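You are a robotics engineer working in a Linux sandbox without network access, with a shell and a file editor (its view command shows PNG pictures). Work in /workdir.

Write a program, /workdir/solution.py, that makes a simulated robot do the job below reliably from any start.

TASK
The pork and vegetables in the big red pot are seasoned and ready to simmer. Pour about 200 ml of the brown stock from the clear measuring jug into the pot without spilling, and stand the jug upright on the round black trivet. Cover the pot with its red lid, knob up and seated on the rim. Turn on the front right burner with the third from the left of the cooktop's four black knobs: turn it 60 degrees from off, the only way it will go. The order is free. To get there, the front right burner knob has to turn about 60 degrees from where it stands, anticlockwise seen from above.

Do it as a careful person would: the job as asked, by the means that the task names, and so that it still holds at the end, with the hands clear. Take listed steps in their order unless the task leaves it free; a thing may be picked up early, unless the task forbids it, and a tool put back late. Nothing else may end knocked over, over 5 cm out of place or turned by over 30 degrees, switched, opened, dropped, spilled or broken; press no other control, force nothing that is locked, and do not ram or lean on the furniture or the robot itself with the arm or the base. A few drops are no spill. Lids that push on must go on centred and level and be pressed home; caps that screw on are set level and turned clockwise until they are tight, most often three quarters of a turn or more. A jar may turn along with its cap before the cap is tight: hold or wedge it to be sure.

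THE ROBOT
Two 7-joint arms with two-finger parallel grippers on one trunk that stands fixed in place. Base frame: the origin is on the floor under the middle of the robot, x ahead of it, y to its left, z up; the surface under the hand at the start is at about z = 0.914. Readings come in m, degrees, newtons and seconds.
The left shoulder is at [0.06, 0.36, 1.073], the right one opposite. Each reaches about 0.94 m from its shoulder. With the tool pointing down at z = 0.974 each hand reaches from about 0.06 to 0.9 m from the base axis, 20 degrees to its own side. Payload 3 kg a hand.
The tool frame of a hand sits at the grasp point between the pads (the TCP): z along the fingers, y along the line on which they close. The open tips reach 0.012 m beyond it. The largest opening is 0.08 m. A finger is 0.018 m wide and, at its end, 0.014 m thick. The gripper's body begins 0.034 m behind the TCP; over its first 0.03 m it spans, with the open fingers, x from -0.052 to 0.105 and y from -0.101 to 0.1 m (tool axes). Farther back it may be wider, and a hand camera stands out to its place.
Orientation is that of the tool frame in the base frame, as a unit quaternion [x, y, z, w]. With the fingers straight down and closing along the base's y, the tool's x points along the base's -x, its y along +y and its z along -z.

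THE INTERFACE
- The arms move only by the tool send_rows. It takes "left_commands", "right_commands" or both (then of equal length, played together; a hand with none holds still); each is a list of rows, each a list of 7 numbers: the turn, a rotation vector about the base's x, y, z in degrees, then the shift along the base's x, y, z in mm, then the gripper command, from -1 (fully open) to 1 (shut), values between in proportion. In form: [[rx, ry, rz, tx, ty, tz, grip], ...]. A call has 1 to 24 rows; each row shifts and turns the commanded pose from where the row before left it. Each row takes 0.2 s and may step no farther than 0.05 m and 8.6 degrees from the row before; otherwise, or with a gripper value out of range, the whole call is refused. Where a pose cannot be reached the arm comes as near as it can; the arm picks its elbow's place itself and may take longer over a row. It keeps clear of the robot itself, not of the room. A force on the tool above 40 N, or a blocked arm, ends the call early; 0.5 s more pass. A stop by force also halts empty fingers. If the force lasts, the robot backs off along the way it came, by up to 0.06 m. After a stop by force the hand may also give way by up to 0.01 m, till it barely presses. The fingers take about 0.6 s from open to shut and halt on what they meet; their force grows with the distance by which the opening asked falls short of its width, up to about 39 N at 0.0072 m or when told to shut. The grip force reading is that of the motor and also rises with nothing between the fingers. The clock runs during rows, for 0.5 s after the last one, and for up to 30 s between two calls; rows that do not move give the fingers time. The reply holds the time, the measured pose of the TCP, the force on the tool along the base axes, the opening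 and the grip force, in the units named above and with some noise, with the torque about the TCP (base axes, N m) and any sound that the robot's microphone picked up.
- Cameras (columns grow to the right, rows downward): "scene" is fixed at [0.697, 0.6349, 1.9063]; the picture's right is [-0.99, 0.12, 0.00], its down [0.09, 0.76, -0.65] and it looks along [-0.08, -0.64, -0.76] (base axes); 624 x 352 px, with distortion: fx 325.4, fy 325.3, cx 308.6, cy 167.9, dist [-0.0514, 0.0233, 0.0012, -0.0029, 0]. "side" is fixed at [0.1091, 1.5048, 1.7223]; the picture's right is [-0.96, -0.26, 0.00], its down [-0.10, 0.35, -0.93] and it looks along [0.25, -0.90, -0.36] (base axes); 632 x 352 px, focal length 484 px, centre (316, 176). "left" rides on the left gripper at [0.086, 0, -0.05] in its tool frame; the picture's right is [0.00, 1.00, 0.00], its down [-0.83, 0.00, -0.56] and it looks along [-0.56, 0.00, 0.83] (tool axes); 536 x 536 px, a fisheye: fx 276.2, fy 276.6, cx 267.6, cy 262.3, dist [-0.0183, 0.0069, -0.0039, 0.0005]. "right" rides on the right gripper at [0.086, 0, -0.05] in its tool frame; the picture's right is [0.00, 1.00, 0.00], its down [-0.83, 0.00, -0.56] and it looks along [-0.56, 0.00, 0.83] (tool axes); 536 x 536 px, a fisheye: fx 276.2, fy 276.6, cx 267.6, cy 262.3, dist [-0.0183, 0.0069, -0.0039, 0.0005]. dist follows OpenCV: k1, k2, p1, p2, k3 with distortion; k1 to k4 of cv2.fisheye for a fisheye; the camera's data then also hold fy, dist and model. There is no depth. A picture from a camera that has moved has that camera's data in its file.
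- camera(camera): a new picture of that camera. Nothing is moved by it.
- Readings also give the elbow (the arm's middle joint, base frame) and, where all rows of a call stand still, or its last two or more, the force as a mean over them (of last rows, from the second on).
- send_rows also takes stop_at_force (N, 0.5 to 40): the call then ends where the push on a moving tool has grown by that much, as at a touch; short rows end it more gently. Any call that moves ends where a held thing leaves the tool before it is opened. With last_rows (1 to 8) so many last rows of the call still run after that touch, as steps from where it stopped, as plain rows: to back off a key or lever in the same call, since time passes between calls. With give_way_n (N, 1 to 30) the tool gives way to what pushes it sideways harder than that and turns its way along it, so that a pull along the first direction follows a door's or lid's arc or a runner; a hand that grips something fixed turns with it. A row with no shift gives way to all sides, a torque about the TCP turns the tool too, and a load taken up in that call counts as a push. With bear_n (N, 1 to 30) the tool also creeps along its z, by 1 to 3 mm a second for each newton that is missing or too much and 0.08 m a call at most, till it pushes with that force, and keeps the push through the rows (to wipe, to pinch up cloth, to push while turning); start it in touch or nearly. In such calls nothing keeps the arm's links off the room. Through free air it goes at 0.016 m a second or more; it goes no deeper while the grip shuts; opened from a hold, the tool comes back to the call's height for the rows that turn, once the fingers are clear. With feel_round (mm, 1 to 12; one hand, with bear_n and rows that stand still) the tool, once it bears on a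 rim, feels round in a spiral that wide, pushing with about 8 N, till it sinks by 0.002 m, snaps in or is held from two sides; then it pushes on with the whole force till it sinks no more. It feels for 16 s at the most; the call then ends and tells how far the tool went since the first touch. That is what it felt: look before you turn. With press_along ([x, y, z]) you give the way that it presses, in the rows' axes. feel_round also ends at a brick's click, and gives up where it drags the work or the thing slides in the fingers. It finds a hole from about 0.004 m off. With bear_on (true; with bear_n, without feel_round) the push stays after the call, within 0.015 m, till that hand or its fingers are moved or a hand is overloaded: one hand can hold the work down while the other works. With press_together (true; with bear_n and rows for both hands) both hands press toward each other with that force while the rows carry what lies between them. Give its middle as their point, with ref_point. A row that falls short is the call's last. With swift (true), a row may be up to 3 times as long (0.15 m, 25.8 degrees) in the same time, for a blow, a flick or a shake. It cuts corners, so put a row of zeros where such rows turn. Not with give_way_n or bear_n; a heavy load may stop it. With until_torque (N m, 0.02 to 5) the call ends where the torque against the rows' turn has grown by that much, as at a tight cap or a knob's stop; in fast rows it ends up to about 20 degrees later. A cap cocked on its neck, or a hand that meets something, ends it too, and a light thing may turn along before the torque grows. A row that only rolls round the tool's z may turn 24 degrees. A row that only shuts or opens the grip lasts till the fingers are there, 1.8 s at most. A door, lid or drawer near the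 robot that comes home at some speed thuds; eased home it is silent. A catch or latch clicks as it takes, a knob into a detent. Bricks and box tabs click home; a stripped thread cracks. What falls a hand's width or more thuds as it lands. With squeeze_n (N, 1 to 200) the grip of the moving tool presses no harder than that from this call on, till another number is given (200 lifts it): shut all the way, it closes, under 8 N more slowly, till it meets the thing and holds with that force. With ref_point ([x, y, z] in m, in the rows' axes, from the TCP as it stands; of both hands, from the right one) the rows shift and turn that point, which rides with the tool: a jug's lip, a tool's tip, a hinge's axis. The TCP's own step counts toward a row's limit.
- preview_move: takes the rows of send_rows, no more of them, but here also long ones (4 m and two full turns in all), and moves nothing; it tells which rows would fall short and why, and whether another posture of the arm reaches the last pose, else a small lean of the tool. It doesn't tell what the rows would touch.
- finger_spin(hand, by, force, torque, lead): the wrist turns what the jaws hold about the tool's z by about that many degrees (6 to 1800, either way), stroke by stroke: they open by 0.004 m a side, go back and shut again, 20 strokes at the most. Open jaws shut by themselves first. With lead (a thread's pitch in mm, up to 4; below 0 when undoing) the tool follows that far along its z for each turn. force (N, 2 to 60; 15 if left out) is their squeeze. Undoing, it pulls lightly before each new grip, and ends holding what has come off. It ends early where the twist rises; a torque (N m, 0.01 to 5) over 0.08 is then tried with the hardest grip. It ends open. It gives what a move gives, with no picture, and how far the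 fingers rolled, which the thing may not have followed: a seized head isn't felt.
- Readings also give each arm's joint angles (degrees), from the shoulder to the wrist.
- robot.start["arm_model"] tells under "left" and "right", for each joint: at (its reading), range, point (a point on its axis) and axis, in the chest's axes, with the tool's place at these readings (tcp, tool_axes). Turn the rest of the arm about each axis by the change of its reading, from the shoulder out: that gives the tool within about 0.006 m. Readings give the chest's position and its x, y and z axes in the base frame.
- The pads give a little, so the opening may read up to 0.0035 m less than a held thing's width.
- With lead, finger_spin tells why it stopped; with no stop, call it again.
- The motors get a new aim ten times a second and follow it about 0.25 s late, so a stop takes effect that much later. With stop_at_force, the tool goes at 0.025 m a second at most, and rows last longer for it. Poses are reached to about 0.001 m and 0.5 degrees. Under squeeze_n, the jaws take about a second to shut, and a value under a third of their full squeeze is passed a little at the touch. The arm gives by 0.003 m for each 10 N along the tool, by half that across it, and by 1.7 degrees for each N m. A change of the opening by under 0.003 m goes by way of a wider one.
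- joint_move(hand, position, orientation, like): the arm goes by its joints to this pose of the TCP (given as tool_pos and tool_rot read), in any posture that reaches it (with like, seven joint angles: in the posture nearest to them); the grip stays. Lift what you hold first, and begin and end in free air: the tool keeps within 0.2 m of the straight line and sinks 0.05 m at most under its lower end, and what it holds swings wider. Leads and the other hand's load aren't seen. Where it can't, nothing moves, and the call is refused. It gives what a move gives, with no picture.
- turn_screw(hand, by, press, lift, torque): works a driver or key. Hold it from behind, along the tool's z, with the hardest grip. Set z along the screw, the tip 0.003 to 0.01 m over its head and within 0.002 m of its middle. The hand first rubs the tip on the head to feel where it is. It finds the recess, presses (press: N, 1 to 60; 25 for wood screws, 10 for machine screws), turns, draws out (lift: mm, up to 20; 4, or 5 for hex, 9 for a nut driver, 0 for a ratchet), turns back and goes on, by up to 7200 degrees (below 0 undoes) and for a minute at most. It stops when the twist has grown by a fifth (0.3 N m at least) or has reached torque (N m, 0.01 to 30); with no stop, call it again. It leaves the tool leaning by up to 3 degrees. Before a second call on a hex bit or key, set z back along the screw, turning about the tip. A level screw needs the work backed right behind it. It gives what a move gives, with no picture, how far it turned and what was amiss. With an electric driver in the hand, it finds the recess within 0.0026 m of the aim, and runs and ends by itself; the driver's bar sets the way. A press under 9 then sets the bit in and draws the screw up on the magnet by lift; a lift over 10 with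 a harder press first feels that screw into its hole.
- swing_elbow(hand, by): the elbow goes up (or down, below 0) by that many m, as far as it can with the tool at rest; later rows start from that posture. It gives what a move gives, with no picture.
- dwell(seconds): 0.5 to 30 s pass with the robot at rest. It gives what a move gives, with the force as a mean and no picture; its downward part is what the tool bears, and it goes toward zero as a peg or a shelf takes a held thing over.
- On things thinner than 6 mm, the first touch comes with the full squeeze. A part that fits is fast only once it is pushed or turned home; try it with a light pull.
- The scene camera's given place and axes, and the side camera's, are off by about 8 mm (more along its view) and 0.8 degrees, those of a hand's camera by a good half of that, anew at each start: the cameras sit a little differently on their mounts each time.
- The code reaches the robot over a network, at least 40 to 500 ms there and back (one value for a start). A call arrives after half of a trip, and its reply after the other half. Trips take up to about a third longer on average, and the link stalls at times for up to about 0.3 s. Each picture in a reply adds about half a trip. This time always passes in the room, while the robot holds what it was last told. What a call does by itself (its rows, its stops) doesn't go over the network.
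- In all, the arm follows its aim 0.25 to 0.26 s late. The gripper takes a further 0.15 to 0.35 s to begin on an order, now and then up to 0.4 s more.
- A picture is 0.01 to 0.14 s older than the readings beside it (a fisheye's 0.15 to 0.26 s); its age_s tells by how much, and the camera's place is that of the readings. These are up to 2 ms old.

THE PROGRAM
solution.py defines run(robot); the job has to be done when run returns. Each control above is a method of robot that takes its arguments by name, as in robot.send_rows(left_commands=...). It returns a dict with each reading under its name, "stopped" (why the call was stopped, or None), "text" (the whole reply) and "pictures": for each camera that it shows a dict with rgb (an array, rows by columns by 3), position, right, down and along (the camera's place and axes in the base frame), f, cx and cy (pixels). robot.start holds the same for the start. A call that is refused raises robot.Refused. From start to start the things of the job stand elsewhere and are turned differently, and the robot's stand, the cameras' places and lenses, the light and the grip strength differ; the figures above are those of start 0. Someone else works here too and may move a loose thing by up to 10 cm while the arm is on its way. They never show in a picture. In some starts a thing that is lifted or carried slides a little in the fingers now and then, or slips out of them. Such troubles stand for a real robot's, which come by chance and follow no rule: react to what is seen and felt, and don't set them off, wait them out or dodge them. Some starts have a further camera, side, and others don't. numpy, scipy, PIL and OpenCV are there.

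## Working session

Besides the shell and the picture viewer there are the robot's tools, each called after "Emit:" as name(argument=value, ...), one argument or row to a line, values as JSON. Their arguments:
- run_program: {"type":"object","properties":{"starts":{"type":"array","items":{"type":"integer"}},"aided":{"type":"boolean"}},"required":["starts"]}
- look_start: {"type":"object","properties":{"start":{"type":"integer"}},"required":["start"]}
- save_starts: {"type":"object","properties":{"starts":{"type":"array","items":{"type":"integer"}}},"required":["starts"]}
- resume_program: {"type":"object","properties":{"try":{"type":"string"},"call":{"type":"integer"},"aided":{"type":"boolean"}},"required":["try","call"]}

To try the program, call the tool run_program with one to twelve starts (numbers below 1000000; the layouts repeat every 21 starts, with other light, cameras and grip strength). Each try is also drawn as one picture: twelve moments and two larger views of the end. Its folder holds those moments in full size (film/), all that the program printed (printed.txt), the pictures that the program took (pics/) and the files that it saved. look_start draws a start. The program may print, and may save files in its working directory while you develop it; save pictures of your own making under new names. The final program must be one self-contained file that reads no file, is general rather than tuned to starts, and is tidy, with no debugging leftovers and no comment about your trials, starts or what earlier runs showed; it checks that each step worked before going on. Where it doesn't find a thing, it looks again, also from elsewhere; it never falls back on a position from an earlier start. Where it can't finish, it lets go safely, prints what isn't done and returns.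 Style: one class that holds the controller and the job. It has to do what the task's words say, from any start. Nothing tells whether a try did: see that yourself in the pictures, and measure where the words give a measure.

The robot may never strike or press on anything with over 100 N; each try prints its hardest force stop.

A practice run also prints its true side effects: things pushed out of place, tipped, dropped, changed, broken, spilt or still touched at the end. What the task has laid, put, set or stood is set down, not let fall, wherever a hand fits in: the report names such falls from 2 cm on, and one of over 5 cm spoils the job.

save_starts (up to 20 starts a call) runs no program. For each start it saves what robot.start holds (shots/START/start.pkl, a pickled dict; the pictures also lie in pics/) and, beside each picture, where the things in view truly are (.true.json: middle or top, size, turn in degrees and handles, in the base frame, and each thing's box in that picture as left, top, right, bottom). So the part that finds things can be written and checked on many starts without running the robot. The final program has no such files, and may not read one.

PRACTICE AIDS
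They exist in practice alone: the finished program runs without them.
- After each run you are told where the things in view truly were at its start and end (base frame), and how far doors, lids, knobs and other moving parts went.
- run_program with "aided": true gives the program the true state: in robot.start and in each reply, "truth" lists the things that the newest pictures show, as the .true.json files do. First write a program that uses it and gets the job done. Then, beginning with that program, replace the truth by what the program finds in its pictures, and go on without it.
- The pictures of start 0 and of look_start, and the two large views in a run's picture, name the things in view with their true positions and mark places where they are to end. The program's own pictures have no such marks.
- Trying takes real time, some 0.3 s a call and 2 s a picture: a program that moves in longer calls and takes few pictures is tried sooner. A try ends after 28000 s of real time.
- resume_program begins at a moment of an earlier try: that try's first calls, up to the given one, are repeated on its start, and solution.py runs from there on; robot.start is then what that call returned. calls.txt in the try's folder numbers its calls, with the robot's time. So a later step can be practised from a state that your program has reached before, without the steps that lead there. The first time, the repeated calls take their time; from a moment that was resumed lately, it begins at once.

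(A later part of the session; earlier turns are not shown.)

```bash
cd /workdir/dev; sed -n 740,1048p clean.py; cat spy2.py
```

```text
            foot, ahead = self.places['jug'], way(heading)
            pos, rot, toe = foot + tipped(heading) @ JUG_GRASP, hand(heading, 90), foot + JUG_TOE[0] * ahead
            self.hold((pos, rot), foot, tipped(heading))
            lift = [self.tool_for(JUG_TOE, toe + rise * UP, tipped(heading, tilt))
                    for rise, tilt in ((0.0, 17), (0.0, 33), (0.18, 39))]
            return [(pos - 0.05 * ahead + 0.08 * UP, hand(heading, 65)), (pos - 0.04 * ahead, rot), (pos, rot),
                    *lift, self.before_pot(0.17)]

        heading = self.study_jug()
        goals = list(self.bearing(self.places['jug']) + np.array([-65, -50, -80, -35, -95, -110, -20]))
        goal = self.easiest(plan, [heading] * int(abs(wrap(heading - goals[0])) < 30) + goals)
        for _ in range(3):
            if abs(wrap(heading - goal)) > 6:
                self.spin_jug(heading, goal)
                heading = self.study_jug()
        if abs(wrap(heading - goal)) > 6:
            raise RuntimeError('the jug does not turn')
        above, behind, *then = plan(heading)
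        self.travel(*above, then=[behind, *then])
        self.confirm('jug')
        self.move(*behind)
        self.confirm('jug')
        self.grasp('jug', then[0], HANDLE_WIDTH)
        self.load = 'jug'
        self.raise_jug()

    def raise_jug(self):
        """Tips the jug about its toe, so that it hangs nearly in balance, and lifts it higher than the pot."""
        toe, axes = self.held_point(JUG_TOE)
        heading = facing(axes)[0]
        self.carry(JUG_TOE, toe, tipped(heading, 33), step=0.008, turn=2.5)
        self.carry(JUG_TOE, toe + 0.02 * UP, tipped(heading, 35), step=0.008)
        toe[2] = COUNTER + POT_HEIGHT + 0.04
        self.lead(self.tool_for(JUG_TOE, toe, tipped(heading, 39)), self.before_pot(0.17))

    def feel_jug(self, doubt=2.5):
        """Weighs the jug, and tells from its moment whether it has turned in the fingers by more than doubt."""
        weight, moment = self.weigh(8)
        if weight < 1.0:
            raise RuntimeError('the hand does not bear the jug')
        slid = BALANCE_TILT + moment / weight / LEVER_PER_DEGREE - facing(self.held_point(ORIGIN)[1])[1]
        if abs(slid) > doubt:
            turn = turned(np.radians(np.clip(slid, -20, 20)) * self.held[1][:, 1])
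            self.held = turn @ self.held[0], turn @ self.held[1]
        return weight

    def before_pot(self, back):
        """The tool pose that holds the jug high up and short of the pot."""
        heading = self.bearing(self.places['pot']) - 10
        lip = self.places['pot'] - back * way(heading) + (POT_HEIGHT + 0.15) * UP
        return self.tool_for(JUG_LIP, lip, tipped(heading, 39))

    def over_pot(self, tilt):
        """The lip, its place and the jug's axes for pouring; the lip sinks as the jug's wall rises off the rim."""
        heading = self.bearing(self.places['pot']) - 10
        height = POT_HEIGHT + np.interp(tilt, (44, 64), (0.080, 0.048))
        return JUG_LIP, self.places['pot'] - 0.065 * way(heading) + height * UP, tipped(heading, tilt)

    def pour_stock(self, attempt):
        """Pours in pulses and weighs the jug after each, so that the amount is approached from below."""
        if self.load is None:
            self.take_jug()
        self.lead(self.before_pot(0.17 + 0.02 * attempt))
        weight = self.feel_jug()
        if not self.spot('pot', [self.look()]):
            raise RuntimeError('the pot is not to be seen')
        self.lead(self.before_pot(0.17), *[self.tool_for(*self.over_pot(tilt)) for tilt in (44, 69)])
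        self.carry(*self.over_pot(44), step=0.014, turn=2)
        self.places['pot'] = self.confirm('pot')
        self.carry(*self.over_pot(49), step=0.01, turn=1.5)
        weight = (weight + self.feel_jug()) / 2
        self.full_weight = self.full_weight or weight
        poured = (self.full_weight - weight) / ML_WEIGHT
        tilt = FLOW_TILT + max(poured + 10, 0.6 * POUR_ML) / ML_PER_DEGREE
        while poured < POUR_ML - 13:
            if tilt > 76:
                raise RuntimeError('only %.0f ml came out of the jug' % poured)
            self.carry(*self.over_pot(tilt), step=0.01, turn=2)
            self.weigh(2)
            self.carry(*self.over_pot(BALANCE_TILT), step=0.01)
            poured = (self.full_weight - self.feel_jug(doubt=5)) / ML_WEIGHT
            tilt += min(3.3, (POUR_ML - 5 - poured) / ML_PER_DEGREE)
            full, sunk = RINGS['jug'][0], poured / ML_PER_M
            self.rings['jug'] = [Ring(full.radius - JUG_TAPER * sunk, full.height - sunk, full.colour)]
        print('Poured %.0f ml.' % poured)
        self.move(*self.before_pot(0.18))

    def landing(self, foot, heading):
        """The tool poses by which the jug is stood on a place and left there."""
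        toe = foot + JUG_TOE[0] * way(heading)
        return [*[self.tool_for(JUG_TOE, toe + rise * UP, tipped(heading, 30)) for rise in (0.035, 0.0)],
                *[self.tool_for(ORIGIN, foot - back * way(heading), tipped(heading)) for back in (0.0, 0.045)]]

    def landing_heading(self, foot):
        return self.easiest(lambda heading: self.landing(foot, heading),
                            self.bearing(foot) + np.array([-40, -30, -52, -64, -15, 0]))

    def set_down_jug(self, foot, heading):
        """Lowers the jug onto its toe, rolls it upright and lets go of it.

        If it turns in the fingers on the way, the hand ends too high and rolls on by as much."""
        def roll(tilt):
            press = dict(bear_n=3, press_along=[0, 0, -1])
            self.carry(JUG_TOE, self.held_point(JUG_TOE)[0], tipped(heading, tilt), step=0.005, turn=1.5, **press)
            self.do('send_rows', right_commands=[[0, 0, 0, 0, 0, 0, self.jaws]] * 8, **press)

        self.lead(*self.landing(foot, heading))
        toe = foot + JUG_TOE[0] * way(heading)
        touched = self.carry(JUG_TOE, toe - 0.01 * UP, tipped(heading, 30), step=0.004, stop_at_force=2.5)
        if not touched or self.held_point(JUG_TOE)[0][2] > toe[2] + 0.02:
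            raise RuntimeError('the jug did not touch down where it should')
        roll(15)
        roll(0)
        rest = np.degrees((self.pose()[0][2] - foot[2] - JUG_GRASP[2]) / (JUG_TOE[0] - JUG_GRASP[0]))
        if rest > 1.5:
            roll(-min(rest, 8))
        self.places['jug'] = np.r_[self.held_point(ORIGIN)[0][:2], foot[2]]
        self.let_go()

    def jug_on_trivet(self):
        if not self.spot('trivet', [self.seek('jug')]):
            self.seek('trivet')
        return apart(self.places['jug'], self.places['trivet']) < 0.035

    def stand_jug(self, attempt):
        """Looks past the jug at the trivet, from afar and from close by, and stands the jug on it."""
        def top():
            return self.places['trivet'] + TRIVET_HEIGHT * UP

        def beside(back, side, height):
            toe = self.places['trivet'] - back * way(heading) - side * way(heading + 90) + height * UP
            return self.tool_for(JUG_TOE, toe, tipped(heading, 33))

        if self.load is None:
            if self.jug_on_trivet():
                return
            self.take_jug()
        heading = self.landing_heading(top())
        self.lead(beside(0.04, (0.15, 0.22, 0.1)[attempt % 3], 0.17), *self.landing(top(), heading))
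        self.feel_jug()
        if not self.spot('trivet', [self.look()]):
            raise RuntimeError('the trivet is not to be seen')
        heading = self.landing_heading(top())
        self.lead(beside(0.02, 0.09, 0.07), *self.landing(top(), heading))
        self.feel_jug()
        self.set_down_jug(self.confirm('trivet') + TRIVET_HEIGHT * UP, heading)
        if not self.jug_on_trivet():
            raise RuntimeError('the jug is not on the trivet')

    # ------------------------------------------------------------------ the lid

    def take_lid(self):
        """Takes the lid by its knob and lifts it."""
        def plan(heading):
            knob, rot = self.places['lid'] + LID_GRASP * UP, hand(heading, 55)
            return [(knob - 0.05 * rot[:, 2] + 0.02 * UP, rot), (knob, rot), self.lid_raised(knob, rot)]

        on_pot = apart(self.places['lid'], self.places['pot']) < 0.1
        self.places['lid'] = np.r_[self.places['lid'][:2], COUNTER + on_pot * LID_SEAT]
        self.seek('lid')
        turns = np.array([-12, -25, 0] if on_pot else [-55, -40, -70, -25, -10])
        heading = self.easiest(plan, self.bearing(self.places['lid']) + turns)
        before, *then = plan(heading)
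        self.travel(*before, then=then, slack=0.012)
        self.places['lid'] = self.confirm('lid')
        self.grasp('lid', plan(heading)[1], LID_KNOB_WIDTH)
        self.hold(self.pose(), self.pose()[0] - LID_GRASP * UP, tipped(heading))
        self.load = 'lid'
        self.shift(0.02 * UP + 0.005 * way(90), step=0.006)
        if self.weigh(1)[0] < 8:
            self.load = None
            raise RuntimeError('the hand does not bear the lid')
        self.lead(self.lid_raised(*self.pose()))

    @staticmethod
    def lid_raised(pos, rot):
        """The tool pose above this one at which the lid clears the pot and stays off the wall on the right."""
        return np.array([pos[0], pos[1] + 0.025, COUNTER + POT_HEIGHT + LID_GRASP + 0.055]), rot

    def set_down_lid(self, foot, axes):
        """Lowers the lid until most of its weight is taken, and lets go of it."""
        self.carry(ORIGIN, foot + 0.016 * UP, axes, step=0.015)
        if not self.carry(ORIGIN, foot - 0.008 * UP, axes, step=0.003, stop_at_force=14):
            raise RuntimeError('the lid did not touch down')
        self.places['lid'] = foot
        self.let_go(back=0.08)

    def cover_pot(self, attempt):
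        """Looks over the lid at the pot, from afar and from close by, and seats the lid on the rim."""
        def before(back, height):
            foot = self.places['pot'] - back * way(heading) + (LID_SEAT + height) * UP
            return self.tool_for(ORIGIN, foot, tipped(heading))

        if self.load is None:
            self.take_lid()
        heading = self.bearing(self.places['pot']) - 12
        self.lead(before(0.22 + 0.04 * (attempt % 3), 0.06))
        picture = self.look()
        if not self.spot('pot', [picture]):
            raise RuntimeError('the pot is not to be seen')
        foot, axes, agree = self.fit([picture], RINGS['lid'], self.held_point(ORIGIN)[0], loose=True)
        if agree > 0.5:
            self.hold(self.pose(), foot, axes @ tipped(heading))
        self.lead(before(0.09, 0.03), before(0.0, 0.0))
        self.places['pot'] = self.confirm('pot')
        seat = self.places['pot'] + LID_SEAT * UP
        self.set_down_lid(seat, tipped(heading))
        foot, axes, agree = self.fit([self.look()], RINGS['lid'], seat, loose=True)
        if agree < 0.5 or apart(foot, seat) > 0.005 or foot[2] > seat[2] + 0.003 or axes[2, 2] < np.cos(np.radians(2)):
            raise RuntimeError('the lid is not seated on the rim')

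    # ------------------------------------------------------------------ the knob

    def read_knob(self, attempt):
        """Looks down on the knob and returns the heading of its line."""
        rot = hand(-45, -15, 0)
        self.travel(self.places['knob'] + 0.05 * way(135 + 10 * attempt) + 0.21 * UP - rot @ CAMERA, rot)
        picture = self.look()
        score, foot = self.candidates([picture], RINGS['knob'], self.places['knob'], 0.025, 1)[0]
        if score < 0.3:
            raise RuntimeError('the knob is not to be seen')
        self.places['knob'] = foot
        return self.knob_heading(picture, foot)

    def turn_on_burner(self, attempt):
        """Takes the knob's bar, with the hand leaned away from the pot, and turns it anticlockwise."""
        self.grip(KNOB_WIDTH + 0.025)
        self.travel(self.places['knob'] + 0.11 * way(125) + 0.25 * UP, hand(-45, 0, 0))
        heading = self.read_knob(attempt)
        self.knob_off = heading if self.knob_off is None else self.knob_off
        goal = self.knob_off + KNOB_TURN
        if abs(wrap(goal - heading)) > 7:
            bar = self.places['knob'] + KNOB_GRASP * UP
            first, last = hand(heading + 180, 15, 0), hand(goal + 180, 15, 0)
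            self.travel(bar - 0.05 * first[:, 2], first, then=[(bar, first), (bar, last)], slack=0.01)
            self.grasp('knob', (bar, first), KNOB_WIDTH, squeeze=20)
            self.move(self.pose()[0], last, turn=4)
            self.let_go(height=COUNTER + 0.13)
            heading = self.read_knob(attempt)
        if abs(wrap(goal - heading)) > 7:
            raise RuntimeError('the knob stands %.0f degrees from off' % wrap(heading - self.knob_off))

    # ------------------------------------------------------------------ the job

    def recover(self):
        """Brings the hand, and what it still carries, into free air."""
        self.do('dwell', seconds=0.5)
        if self.load == 'jug':
            self.raise_jug()
        elif self.load == 'lid':
            self.lead(self.lid_raised(*self.pose()))
        else:
            self.let_go()

    def free_hand(self, attempt):
        """Puts what the hand carries back where it was taken from, and draws the hand away."""
        if self.load == 'jug':
            foot = self.places['jug']
            heading = self.landing_heading(foot)
            self.lead(self.landing(foot + 0.14 * UP, heading)[0])
            self.set_down_jug(foot, heading)
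        elif self.load == 'lid':
            foot = self.places['lid']
            axes = tipped(self.bearing(foot) - 40 + 10 * attempt)
            self.lead(self.tool_for(ORIGIN, np.r_[foot[:2], COUNTER + POT_HEIGHT + 0.05], axes))
            self.lead(self.tool_for(ORIGIN, foot + 0.03 * UP, axes), self.tool_for(ORIGIN, foot, axes))
            self.set_down_lid(foot, axes)
        self.let_go()
        self.travel(np.array([0.5, -0.2, 1.25]), hand(-20, 0, 0))

    def clear_up(self, attempt):
        """Frees the hand after a step that has failed for good."""
        if not attempt:
            self.recover()
        self.free_hand(attempt)

    def persist(self, step):
        """Tries a step until it works, a few times at most, and returns whether it did."""
        for attempt in range(ATTEMPTS):
            try:
                if attempt:
                    self.recover()
                step(attempt)
                return True
            except (RuntimeError, self.robot.Refused) as trouble:
                print('Trouble: %s.' % trouble)
        return False

    def work(self):
        """Does the steps in turn. Without the stock in it, the pot is neither covered nor heated."""
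        steps = {'finding the things': self.survey,
                 'pouring the stock': self.pour_stock,
                 'standing the jug on the trivet': self.stand_jug,
                 'covering the pot': self.cover_pot,
                 'turning on the burner': self.turn_on_burner}
        undone, go_on = [], True
        for name, step in steps.items():
            if not go_on:
                undone.append(name)
            elif not self.persist(step):
                undone.append(name)
                go_on = self.persist(self.clear_up) and step not in (self.survey, self.pour_stock)
        if go_on:
            self.persist(self.free_hand)
        print('Not done: %s.' % ', '.join(undone) if undone else 'The job is done.')


def run(robot):
    Cook(robot).work()


# ---- dev wrapper: logs calls, saves pictures
import contextlib as _cl, pickle as _pk, sys as _sys, time as _time, traceback as _tb
class _Spy:
    def __init__(s, robot):
        s.r = robot; s.start = robot.start; s.Refused = robot.Refused; s.t0 = _time.time(); s.lim = np.array(robot.start['arm_model']['right']['range']); s.n = 0
    def __getattr__(s, name):
        def call(**k):
            s.n += 1; t = _time.time()
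            try: r = getattr(s.r, name)(**k)
            except s.Refused as e:
                print('#%d REFUSED %s after %.0f s: %s' % (s.n, name, _time.time() - t, e), flush=True); raise
            if 'right_tool_pos' in r:
                q = np.array(r['right_joint angles']); m = np.minimum(q - s.lim[:, 0], s.lim[:, 1] - q).min()
                print('#%d %5.1f %4.0f+%.0f %-4s' % (s.n, r['clock'], t - s.t0, _time.time() - t, name[:4]), ' '.join('%.4f' % x for x in r['right_tool_pos']), 'F', r['right_wrist_force'], 'M', r['right_moment'], 'mF', r.get('right_mean force', ''), 'g', r['right_grasp_force'], 'w', r['right_gripper_width'], 'q', np.round(q).astype(int), 'elb %.3f' % r['right_elbow'][1], 'BAD' if m < 3 or r['right_elbow'][1] < -0.41 else '', (r['stopped'] or '')[:150], 'SOUND %s' % r['sound'] if r.get('sound') else '', flush=True)
                if 'thud' in r['text'] or 'heard' in r['text']: print('   TEXT', [l for l in r['text'].split('\n') if 'thud' in l or 'heard' in l])
            return r
        return call
def _short(x):
    if isinstance(x, np.ndarray): return np.round(x, 4).tolist() if x.size <= 6 else '..'
    if isinstance(x, (float, np.floating)): return round(float(x), 3)
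    if isinstance(x, (tuple, list)): return [_short(y) for y in x[:3]]
    if isinstance(x, dict): return 'pic'
    return x
def _trace(name, show):
    f = getattr(Cook, name)
    def g(self, *a, **k):
        if not show: print('>>', name, [x for x in a if isinstance(x, (str, int))], flush=True)
        r = f(self, *a, **k)
        if show: print('   ==', name, [x for x in a if isinstance(x, str)], _short(r), _short(self.mount) if name == 'calibrate' else '', flush=True)
        return r
    setattr(Cook, name, g)
_FAKE = globals().get('_FAKE')
if not _FAKE:
    _look = Cook.look
    def _saving(self):
        p = _look(self); self.count = getattr(self, 'count', 0) + 1
        name = 'snap_%02d_%s' % (self.count, _sys._getframe(1).f_code.co_name); print('   ', name)
        _pk.dump(dict({k: v for k, v in p.items() if k != 'log'}, tool=self.pose(), opening=self.now['right_gripper_width'], mount=self.mount, shift=self.camera_shift, places=dict(self.places)), open(name + '.pkl', 'wb'))
        return p
    Cook.look = _saving
    _fit = Cook.fit
    def _fit2(self, *a, **k):
        r = _fit(self, *a, **k)
        if _sys._getframe(1).f_code.co_name != 'candidates': print('   == fit', _sys._getframe(1).f_code.co_name, _short(r[0]), 'tilt', np.degrees(turn_of(r[1]))[:2].round(1), 'agree %.2f' % r[2])
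        return r
    Cook.fit = _fit2
    for _n in 'calibrate candidates jug_heading knob_heading weigh'.split(): _trace(_n, True)
for _n in 'survey pour_stock study_jug spin_jug raise_jug feel_jug stand_jug set_down_jug take_lid cover_pot set_down_lid turn_on_burner recover free_hand seek confirm'.split(): _trace(_n, False)
def run(robot):
    with open('log.txt', 'w') as f, _cl.redirect_stdout(f):
        try: Cook(_Spy(robot)).work()
        except Exception: print('CRASH', _tb.format_exc().replace('\n', ' | ')[-900:])
    print(''.join(l[:200] for l in open('log.txt') if any(k in l for k in ('CRASH', 'REFUSED', 'Trouble', 'Poured', 'done'))))
```

```bash
cd /workdir; cat dev/clean.py dev/spy2.py dev/x6.py > solution.py; tail -4 solution.py; python -c "
print([(s,s%21) for s in range(500,530)])"
```

```text
    print(''.join(l[:200] for l in open('log.txt') if any(k in l for k in ('CRASH', 'REFUSED', 'Trouble', 'Poured', 'done'))))


POUR_ML = 0
[(500, 17), (501, 18), (502, 19), (503, 20), (504, 0), (505, 1), (506, 2), (507, 3), (508, 4), (509, 5), (510, 6), (511, 7), (512, 8), (513, 9), (514, 10), (515, 11), (516, 12), (517, 13), (518, 14), (519, 15), (520, 16), (521, 17), (522, 18), (523, 19), (524, 20), (525, 0), (526, 1), (527, 2), (528, 3), (529, 4)]
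```

Emit:
run_program(
  starts=[501,502,503,514,515,518,520,505,509,512],
  aided=true,
)

```text
start 501: the program ran to its end; ended at 315 s after 203 calls; force stops 0; side effects: none; picture: runs/022_start501/film.png
truly, at the start (base frame, m): stock jug middle [0.49, -0.103, 0.986], turned -162.0 degrees; cast iron pot middle [0.9, -0.4, 0.999], turned -98.0 degrees; trivet middle [0.507, 0.132, 0.923], turned -95.0 degrees; pot lid middle [0.54, -0.371, 0.948], turned -90.0 degrees; red pot rim top [0.9, -0.4, 1.054], turned -90.0 degrees; front right burner knob middle [0.719, -0.278, 0.925], turned to 0.0 degrees (shut 0.0, open 150.0); front left burner knob middle [0.719, 0.007, 0.925], turned to 0.0 degrees (shut 0.0, open 150.0)
truly, at the end (base frame, m): stock jug middle [0.481, 0.128, 1.004], turned -172.0 degrees; cast iron pot middle [0.901, -0.4, 0.999], turned -97.0 degrees; trivet middle [0.507, 0.132, 0.923], turned -95.0 degrees; pot lid middle [0.903, -0.402, 1.084], turned -43.0 degrees; red pot rim top [0.901, -0.4, 1.054], turned -90.0 degrees; front right burner knob middle [0.719, -0.278, 0.925], turned to 60.3 degrees (shut 0.0, open 150.0); rear right burner knob middle [0.719, -0.378, 0.925], turned to 0.0 degrees (shut 0.0, open 150.0); front left burner knob middle [0.719, 0.007, 0.925], turned to 0.0 degrees (shut 0.0, open 150.0)
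truly, parts that move: front right burner knob turns from 0 (shut) to 150 (open) degrees: 0 at the start, 0 to 60.3 on the way, 60.3 at the end; front left burner knob turns from 0 (shut) to 150 (open) degrees: 0 at the start, 0 to 0 on the way, 0 at the end; rear right burner knob turns from 0 (shut) to 150 (open) degrees: 0 at the start, 0 to 0 on the way, 0 at the end; rear left burner knob turns from 0 (shut) to 150 (open) degrees: 0 at the start, 0 to 0 on the way, 0 at the end; oven mode dial turns from 0 (shut) to 270 (open) degrees: 0 at the start, 0 to 0 on the way, 0 at the end; oven temperature dial turns from 0 (shut) to 260 (open) degrees: 0 at the start, 0 to 0 on the way, 0 at the end; pepper mill crank turns from 0 (shut) to 360 (open) degrees: 0 at the start, 0 to 0 on the way, 0 at the end; top drawer slides from 0 (shut) to 475 (open) mm: 0 at the start, 0 to 0 on the way, 0 at the end
Poured 0 ml.
Trouble: the lid is not seated on the rim.
The job is done.

start 502: the program ran to its end; ended at 275 s after 180 calls; force stops 0; side effects: none; picture: runs/022_start502/film.png
truly, at the start (base frame, m): stock jug middle [0.543, -0.161, 0.986], turned -158.0 degrees; cast iron pot middle [0.95, -0.45, 0.999], turned -97.0 degrees; trivet middle [0.58, 0.108, 0.923], turned 150.0 degrees; pot lid middle [0.59, -0.421, 0.948], turned -90.0 degrees; red pot rim top [0.95, -0.45, 1.054], turned -90.0 degrees; front right burner knob middle [0.769, -0.328, 0.925], turned to 0.0 degrees (shut 0.0, open 150.0)
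truly, at the end (base frame, m): stock jug middle [0.563, 0.107, 1.004], turned -178.0 degrees; cast iron pot middle [0.95, -0.45, 0.999], turned -97.0 degrees; trivet middle [0.58, 0.108, 0.923], turned 150.0 degrees; pot lid middle [0.951, -0.449, 1.084], turned -46.0 degrees; red pot rim top [0.95, -0.45, 1.054], turned -90.0 degrees; front right burner knob middle [0.769, -0.328, 0.925], turned to 60.0 degrees (shut 0.0, open 150.0); front left burner knob middle [0.769, -0.043, 0.925], turned to 0.0 degrees (shut 0.0, open 150.0)
truly, parts that move: front right burner knob turns from 0 (shut) to 150 (open) degrees: 0 at the start, 0 to 60 on the way, 60 at the end; rear right burner knob turns from 0 (shut) to 150 (open) degrees: 0 at the start, 0 to 0 on the way, 0 at the end; front left burner knob turns from 0 (shut) to 150 (open) degrees: 0 at the start, 0 to 0 on the way, 0 at the end; rear left burner knob turns from 0 (shut) to 150 (open) degrees: 0 at the start, 0 to 0 on the way, 0 at the end; oven mode dial turns from 0 (shut) to 270 (open) degrees: 0 at the start, 0 to 0 on the way, 0 at the end; oven temperature dial turns from 0 (shut) to 260 (open) degrees: 0 at the start, 0 to 0 on the way, 0 at the end; pepper mill crank turns from 0 (shut) to 360 (open) degrees: 0 at the start, 0 to 0 on the way, 0 at the end; top drawer slides from 0 (shut) to 475 (open) mm: 0 at the start, 0 to 0 on the way, 0 at the end
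Poured 0 ml.
The job is done.

start 503: the program ran to its end; ended at 305 s after 179 calls; force stops 0; side effects: none; picture: runs/022_start503/film.png
truly, at the start (base frame, m): stock jug middle [0.47, -0.066, 0.986], turned -59.0 degrees; cast iron pot middle [0.9, -0.4, 0.999], turned -98.0 degrees; trivet middle [0.491, 0.206, 0.923], turned 42.0 degrees; pot lid middle [0.54, -0.371, 0.948], turned -90.0 degrees; red pot rim top [0.9, -0.4, 1.054], turned -90.0 degrees; front right burner knob middle [0.719, -0.278, 0.925], turned to 0.0 degrees (shut 0.0, open 150.0)
truly, at the end (base frame, m): stock jug middle [0.451, 0.199, 1.004], turned -170.0 degrees; cast iron pot middle [0.9, -0.4, 0.999], turned -98.0 degrees; trivet middle [0.491, 0.206, 0.923], turned 42.0 degrees; pot lid middle [0.902, -0.4, 1.084], turned -49.0 degrees; red pot rim top [0.9, -0.4, 1.054], turned -90.0 degrees; front right burner knob middle [0.719, -0.278, 0.925], turned to 60.9 degrees (shut 0.0, open 150.0); rear right burner knob middle [0.719, -0.378, 0.925], turned to 0.0 degrees (shut 0.0, open 150.0); front left burner knob middle [0.719, 0.007, 0.925], turned to 0.0 degrees (shut 0.0, open 150.0)
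truly, parts that move: front right burner knob turns from 0 (shut) to 150 (open) degrees: 0 at the start, 0 to 60.9 on the way, 60.9 at the end; rear right burner knob turns from 0 (shut) to 150 (open) degrees: 0 at the start, 0 to 0 on the way, 0 at the end; front left burner knob turns from 0 (shut) to 150 (open) degrees: 0 at the start, 0 to 0 on the way, 0 at the end; rear left burner knob turns from 0 (shut) to 150 (open) degrees: 0 at the start, 0 to 0 on the way, 0 at the end; oven mode dial turns from 0 (shut) to 270 (open) degrees: 0 at the start, 0 to 0 on the way, 0 at the end; oven temperature dial turns from 0 (shut) to 260 (open) degrees: 0 at the start, 0 to 0 on the way, 0 at the end; pepper mill crank turns from 0 (shut) to 360 (open) degrees: 0 at the start, 0 to 0 on the way, 0 at the end; top drawer slides from 0 (shut) to 475 (open) mm: 0 at the start, 0 to 0 on the way, 0 at the end
Poured 0 ml.
The job is done.

start 514: the program ran to its end; ended at 305 s after 193 calls; force stops 0; side effects: none; picture: runs/022_start514/film.png
truly, at the start (base frame, m): stock jug middle [0.516, 0.017, 0.986], turned -142.0 degrees; cast iron pot middle [0.9, -0.4, 0.999], turned -97.0 degrees; trivet middle [0.552, 0.308, 0.923], turned -75.0 degrees; pot lid middle [0.51, -0.44, 0.948], turned 7.0 degrees; red pot rim top [0.9, -0.4, 1.054], turned -90.0 degrees; front right burner knob middle [0.719, -0.278, 0.925], turned to 0.0 degrees (shut 0.0, open 150.0)
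truly, at the end (base frame, m): stock jug middle [0.521, 0.295, 1.004], turned -157.0 degrees; cast iron pot middle [0.9, -0.4, 0.999], turned -97.0 degrees; trivet middle [0.552, 0.308, 0.923], turned -75.0 degrees; pot lid middle [0.901, -0.398, 1.084], turned 58.0 degrees; red pot rim top [0.9, -0.4, 1.054], turned -90.0 degrees; front right burner knob middle [0.719, -0.278, 0.925], turned to 59.9 degrees (shut 0.0, open 150.0); rear right burner knob middle [0.719, -0.378, 0.925], turned to 0.0 degrees (shut 0.0, open 150.0); front left burner knob middle [0.719, 0.007, 0.925], turned to 0.0 degrees (shut 0.0, open 150.0)
truly, parts that move: front right burner knob turns from 0 (shut) to 150 (open) degrees: 0 at the start, 0 to 59.9 on the way, 59.9 at the end; rear right burner knob turns from 0 (shut) to 150 (open) degrees: 0 at the start, 0 to 0 on the way, 0 at the end; front left burner knob turns from 0 (shut) to 150 (open) degrees: 0 at the start, 0 to 0 on the way, 0 at the end; rear left burner knob turns from 0 (shut) to 150 (open) degrees: 0 at the start, 0 to 0 on the way, 0 at the end; oven mode dial turns from 0 (shut) to 270 (open) degrees: 0 at the start, 0 to 0 on the way, 0 at the end; pepper mill crank turns from 0 (shut) to 360 (open) degrees: 0 at the start, 0 to 0 on the way, 0 at the end; oven temperature dial turns from 0 (shut) to 260 (open) degrees: 0 at the start, 0 to 0 on the way, 0 at the end; top drawer slides from 0 (shut) to 475 (open) mm: 0 at the start, 0 to 0 on the way, 0 at the end
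Poured 0 ml.
Trouble: the lid did not touch down.
The job is done.

start 515: the program ran to its end; ended at 305 s after 175 calls; force stops 0; side effects: none; picture: runs/022_start515/film.png
truly, at the start (base frame, m): stock jug middle [0.591, -0.075, 0.986], turned -91.0 degrees; cast iron pot middle [0.95, -0.4, 0.999], turned -98.0 degrees; trivet middle [0.57, 0.145, 0.923], turned 68.0 degrees; pot lid middle [0.59, -0.371, 0.948], turned -90.0 degrees; red pot rim top [0.95, -0.4, 1.054], turned -90.0 degrees; front right burner knob middle [0.769, -0.278, 0.925], turned to 0.0 degrees (shut 0.0, open 150.0)
truly, at the end (base frame, m): stock jug middle [0.535, 0.142, 1.004], turned -175.0 degrees; cast iron pot middle [0.95, -0.4, 0.999], turned -98.0 degrees; trivet middle [0.57, 0.145, 0.923], turned 68.0 degrees; pot lid middle [0.951, -0.4, 1.084], turned -48.0 degrees; red pot rim top [0.95, -0.4, 1.054], turned -90.0 degrees; front right burner knob middle [0.769, -0.278, 0.925], turned to 59.0 degrees (shut 0.0, open 150.0)
truly, parts that move: front right burner knob turns from 0 (shut) to 150 (open) degrees: 0 at the start, 0 to 59 on the way, 59 at the end; rear right burner knob turns from 0 (shut) to 150 (open) degrees: 0 at the start, 0 to 0 on the way, 0 at the end; front left burner knob turns from 0 (shut) to 150 (open) degrees: 0 at the start, 0 to 0 on the way, 0 at the end; oven mode dial turns from 0 (shut) to 270 (open) degrees: 0 at the start, 0 to 0 on the way, 0 at the end; rear left burner knob turns from 0 (shut) to 150 (open) degrees: 0 at the start, 0 to 0 on the way, 0 at the end; oven temperature dial turns from 0 (shut) to 260 (open) degrees: 0 at the start, 0 to 0 on the way, 0 at the end; pepper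 mill crank turns from 0 (shut) to 360 (open) degrees: 0 at the start, 0 to 0 on the way, 0 at the end; top drawer slides from 0 (shut) to 475 (open) mm: 0 at the start, 0 to 0 on the way, 0 at the end
Poured 0 ml.
The job is done.

start 518: the program ran to its end; ended at 311 s after 173 calls; force stops 0; side effects: none; picture: runs/022_start518/film.png
truly, at the start (base frame, m): stock jug middle [0.473, -0.073, 0.986], turned -173.0 degrees; cast iron pot middle [0.9, -0.35, 0.999], turned -97.0 degrees; trivet middle [0.552, 0.235, 0.923], turned -55.0 degrees; pot lid middle [0.539, -0.381, 0.948], turned 6.0 degrees; red pot rim top [0.9, -0.35, 1.054], turned -90.0 degrees; front right burner knob middle [0.719, -0.228, 0.925], turned to 0.0 degrees (shut 0.0, open 150.0)
truly, at the end (base frame, m): stock jug middle [0.532, 0.232, 1.004], turned -170.0 degrees; cast iron pot middle [0.9, -0.35, 0.999], turned -97.0 degrees; trivet middle [0.552, 0.235, 0.923], turned -55.0 degrees; pot lid middle [0.902, -0.351, 1.084], turned 51.0 degrees; red pot rim top [0.9, -0.35, 1.054], turned -90.0 degrees; front right burner knob middle [0.719, -0.228, 0.925], turned to 60.2 degrees (shut 0.0, open 150.0); rear right burner knob middle [0.719, -0.328, 0.925], turned to 0.0 degrees (shut 0.0, open 150.0)
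truly, parts that move: front right burner knob turns from 0 (shut) to 150 (open) degrees: 0 at the start, 0 to 60.2 on the way, 60.2 at the end; rear right burner knob turns from 0 (shut) to 150 (open) degrees: 0 at the start, 0 to 0 on the way, 0 at the end; front left burner knob turns from 0 (shut) to 150 (open) degrees: 0 at the start, 0 to 0 on the way, 0 at the end; oven mode dial turns from 0 (shut) to 270 (open) degrees: 0 at the start, 0 to 0 on the way, 0 at the end; rear left burner knob turns from 0 (shut) to 150 (open) degrees: 0 at the start, 0 to 0 on the way, 0 at the end; oven temperature dial turns from 0 (shut) to 260 (open) degrees: 0 at the start, 0 to 0 on the way, 0 at the end; pepper mill crank turns from 0 (shut) to 360 (open) degrees: 0 at the start, 0 to 0 on the way, 0 at the end; top drawer slides from 0 (shut) to 475 (open) mm: 0 at the start, 0 to 0 on the way, 0 at the end
Poured 0 ml.
The job is done.

start 520: the program ran to its end; ended at 318 s after 177 calls; force stops 0; side effects: none; picture: runs/022_start520/film.png
truly, at the start (base frame, m): stock jug middle [0.523, -0.14, 0.986], turned 179.0 degrees; cast iron pot middle [0.9, -0.4, 0.999], turned -97.0 degrees; trivet middle [0.499, 0.319, 0.923], turned -36.0 degrees; pot lid middle [0.539, -0.424, 0.948], turned 86.0 degrees; red pot rim top [0.9, -0.4, 1.054], turned -90.0 degrees; front right burner knob middle [0.719, -0.278, 0.925], turned to 0.0 degrees (shut 0.0, open 150.0)
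truly, at the end (base frame, m): stock jug middle [0.477, 0.306, 1.004], turned -153.0 degrees; cast iron pot middle [0.9, -0.4, 0.999], turned -97.0 degrees; trivet middle [0.499, 0.319, 0.923], turned -36.0 degrees; pot lid middle [0.902, -0.401, 1.084], turned 134.0 degrees; red pot rim top [0.9, -0.4, 1.054], turned -90.0 degrees; front right burner knob middle [0.719, -0.278, 0.925], turned to 59.8 degrees (shut 0.0, open 150.0); rear right burner knob middle [0.719, -0.378, 0.925], turned to 0.0 degrees (shut 0.0, open 150.0); front left burner knob middle [0.719, 0.007, 0.925], turned to 0.0 degrees (shut 0.0, open 150.0)
truly, parts that move: front right burner knob turns from 0 (shut) to 150 (open) degrees: 0 at the start, 0 to 59.8 on the way, 59.8 at the end; rear right burner knob turns from 0 (shut) to 150 (open) degrees: 0 at the start, 0 to 0 on the way, 0 at the end; front left burner knob turns from 0 (shut) to 150 (open) degrees: 0 at the start, 0 to 0 on the way, 0 at the end; rear left burner knob turns from 0 (shut) to 150 (open) degrees: 0 at the start, 0 to 0 on the way, 0 at the end; oven mode dial turns from 0 (shut) to 270 (open) degrees: 0 at the start, 0 to 0 on the way, 0 at the end; oven temperature dial turns from 0 (shut) to 260 (open) degrees: 0 at the start, 0 to 0 on the way, 0 at the end; pepper mill crank turns from 0 (shut) to 360 (open) degrees: 0 at the start, 0 to 0 on the way, 0 at the end; top drawer slides from 0 (shut) to 475 (open) mm: 0 at the start, 0 to 0 on the way, 0 at the end
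Poured 0 ml.
The job is done.

start 505: the program ran to its end; ended at 317 s after 181 calls; force stops 0; side effects: none; picture: runs/022_start505/film.png
truly, at the start (base frame, m): stock jug middle [0.461, -0.063, 0.986], turned -62.0 degrees; cast iron pot middle [0.85, -0.35, 0.999], turned -97.0 degrees; trivet middle [0.468, 0.365, 0.923], turned -92.0 degrees; pot lid middle [0.45, -0.341, 0.948], turned 3.0 degrees; red pot rim top [0.85, -0.35, 1.054], turned -90.0 degrees; front right burner knob middle [0.669, -0.228, 0.925], turned to 0.0 degrees (shut 0.0, open 150.0); rear right burner knob middle [0.669, -0.328, 0.925], turned to 0.0 degrees (shut 0.0, open 150.0); smoked pork chunk middle [0.815, -0.391, 0.963], turned -92.0 degrees; smoked pork chunk middle [0.81, -0.337, 0.965], turned -90.0 degrees; onion wedge middle [0.816, -0.379, 0.953], turned -128.0 degrees; onion wedge middle [0.807, -0.335, 0.954], turned 162.0 degrees; smoked pork chunk middle [0.823, -0.355, 0.954], turned -100.0 degrees; onion sliver middle [0.85, -0.411, 0.97], turned -103.0 degrees; carrot slice middle [0.843, -0.411, 0.96], turned -60.0 degrees; onion sliver middle [0.834, -0.327, 0.959], turned -89.0 degrees; smoked pork chunk middle [0.863, -0.451, 0.975], turned -86.0 degrees
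truly, at the end (base frame, m): stock jug middle [0.446, 0.353, 1.004], turned -149.0 degrees; cast iron pot middle [0.85, -0.35, 0.999], turned -97.0 degrees; trivet middle [0.468, 0.365, 0.923], turned -92.0 degrees; pot lid middle [0.85, -0.351, 1.084], turned 59.0 degrees; red pot rim top [0.85, -0.35, 1.054], turned -90.0 degrees; front right burner knob middle [0.669, -0.228, 0.925], turned to 60.3 degrees (shut 0.0, open 150.0); rear right burner knob middle [0.669, -0.328, 0.925], turned to 0.0 degrees (shut 0.0, open 150.0); wooden spatula middle [0.789, -0.152, 0.923], turned 3.0 degrees; saucepan lid middle [0.815, 0.036, 1.059], turned 45.0 degrees; front left burner knob middle [0.669, 0.057, 0.925], turned to 0.0 degrees (shut 0.0, open 150.0)
truly, parts that move: front right burner knob turns from 0 (shut) to 150 (open) degrees: 0 at the start, 0 to 60.3 on the way, 60.3 at the end; rear right burner knob turns from 0 (shut) to 150 (open) degrees: 0 at the start, 0 to 0 on the way, 0 at the end; front left burner knob turns from 0 (shut) to 150 (open) degrees: 0 at the start, 0 to 0 on the way, 0 at the end; rear left burner knob turns from 0 (shut) to 150 (open) degrees: 0 at the start, 0 to 0 on the way, 0 at the end; oven mode dial turns from 0 (shut) to 270 (open) degrees: 0 at the start, 0 to 0 on the way, 0 at the end; oven temperature dial turns from 0 (shut) to 260 (open) degrees: 0 at the start, 0 to 0 on the way, 0 at the end; pepper mill crank turns from 0 (shut) to 360 (open) degrees: 0 at the start, 0 to 0 on the way, 0 at the end; top drawer slides from 0 (shut) to 475 (open) mm: 0 at the start, 0 to 0 on the way, 0 at the end
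Poured 0 ml.
The job is done.

start 509: the program ran to its end; ended at 264 s after 175 calls; force stops 0; side effects: none; picture: runs/022_start509/film.png
truly, at the start (base frame, m): stock jug middle [0.563, -0.114, 0.986], turned -139.0 degrees; cast iron pot middle [0.9, -0.4, 0.999], turned -97.0 degrees; trivet middle [0.55, 0.222, 0.923], turned -165.0 degrees; pot lid middle [0.54, -0.371, 0.948], turned -90.0 degrees; red pot rim top [0.9, -0.4, 1.054], turned -90.0 degrees; front right burner knob middle [0.719, -0.278, 0.925], turned to 0.0 degrees (shut 0.0, open 150.0); rear right burner knob middle [0.719, -0.378, 0.925], turned to 0.0 degrees (shut 0.0, open 150.0)
truly, at the end (base frame, m): stock jug middle [0.523, 0.215, 1.004], turned -170.0 degrees; cast iron pot middle [0.9, -0.4, 0.999], turned -97.0 degrees; trivet middle [0.55, 0.222, 0.923], turned -165.0 degrees; pot lid middle [0.9, -0.401, 1.084], turned -48.0 degrees; red pot rim top [0.9, -0.4, 1.054], turned -90.0 degrees; front right burner knob middle [0.719, -0.278, 0.925], turned to 60.8 degrees (shut 0.0, open 150.0); rear right burner knob middle [0.719, -0.378, 0.925], turned to 0.0 degrees (shut 0.0, open 150.0); front left burner knob middle [0.719, 0.007, 0.925], turned to 0.0 degrees (shut 0.0, open 150.0)
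truly, parts that move: front right burner knob turns from 0 (shut) to 150 (open) degrees: 0 at the start, 0 to 60.9 on the way, 60.8 at the end; rear right burner knob turns from 0 (shut) to 150 (open) degrees: 0 at the start, 0 to 0 on the way, 0 at the end; front left burner knob turns from 0 (shut) to 150 (open) degrees: 0 at the start, 0 to 0 on the way, 0 at the end; rear left burner knob turns from 0 (shut) to 150 (open) degrees: 0 at the start, 0 to 0 on the way, 0 at the end; oven mode dial turns from 0 (shut) to 270 (open) degrees: 0 at the start, 0 to 0 on the way, 0 at the end; oven temperature dial turns from 0 (shut) to 260 (open) degrees: 0 at the start, 0 to 0 on the way, 0 at the end; pepper mill crank turns from 0 (shut) to 360 (open) degrees: 0 at the start, 0 to 0 on the way, 0 at the end; top drawer slides from 0 (shut) to 475 (open) mm: 0 at the start, 0 to 0 on the way, 0 at the end
Poured 0 ml.
The job is done.

start 512: the program ran to its end; ended at 275 s after 180 calls; force stops 0; side effects: none; picture: runs/022_start512/film.png
truly, at the start (base frame, m): stock jug middle [0.478, -0.058, 0.986], turned 4.0 degrees; cast iron pot middle [0.9, -0.4, 0.999], turned -98.0 degrees; trivet middle [0.516, 0.214, 0.923], turned 112.0 degrees; pot lid middle [0.534, -0.445, 0.948], turned 162.0 degrees; red pot rim top [0.9, -0.4, 1.054], turned -90.0 degrees; front right burner knob middle [0.719, -0.278, 0.925], turned to 0.0 degrees (shut 0.0, open 150.0); coarse salt cap middle [0.735, 0.24, 0.989], turned -78.0 degrees; rear left burner knob middle [0.719, 0.107, 0.925], turned to 0.0 degrees (shut 0.0, open 150.0); saucepan lid middle [0.865, -0.014, 1.059], turned 45.0 degrees; front left burner knob middle [0.719, 0.007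, 0.925], turned to 0.0 degrees (shut 0.0, open 150.0); black pepper cap middle [0.725, 0.335, 0.995], turned -70.0 degrees; coarse salt jar middle [0.735, 0.24, 0.954], turned -78.0 degrees; pepper mill crank middle [0.865, 0.256, 1.047], turned to 0.0 degrees (shut 0.0, open 360.0)
truly, at the end (base frame, m): stock jug middle [0.486, 0.207, 1.004], turned -168.0 degrees; cast iron pot middle [0.9, -0.4, 0.999], turned -98.0 degrees; trivet middle [0.516, 0.214, 0.923], turned 112.0 degrees; pot lid middle [0.901, -0.402, 1.084], turned -147.0 degrees; red pot rim top [0.9, -0.4, 1.054], turned -90.0 degrees; front right burner knob middle [0.719, -0.278, 0.925], turned to 58.7 degrees (shut 0.0, open 150.0); rear right burner knob middle [0.719, -0.378, 0.925], turned to 0.0 degrees (shut 0.0, open 150.0); front left burner knob middle [0.719, 0.007, 0.925], turned to 0.0 degrees (shut 0.0, open 150.0)
truly, parts that move: front right burner knob turns from 0 (shut) to 150 (open) degrees: 0 at the start, 0 to 58.7 on the way, 58.7 at the end; rear left burner knob turns from 0 (shut) to 150 (open) degrees: 0 at the start, 0 to 0 on the way, 0 at the end; front left burner knob turns from 0 (shut) to 150 (open) degrees: 0 at the start, 0 to 0 on the way, 0 at the end; pepper mill crank turns from 0 (shut) to 360 (open) degrees: 0 at the start, 0 to 0 on the way, 0 at the end; rear right burner knob turns from 0 (shut) to 150 (open) degrees: 0 at the start, 0 to 0 on the way, 0 at the end; oven mode dial turns from 0 (shut) to 270 (open) degrees: 0 at the start, 0 to 0 on the way, 0 at the end; oven temperature dial turns from 0 (shut) to 260 (open) degrees: 0 at the start, 0 to 0 on the way, 0 at the end
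Poured 0 ml.
The job is done.
```

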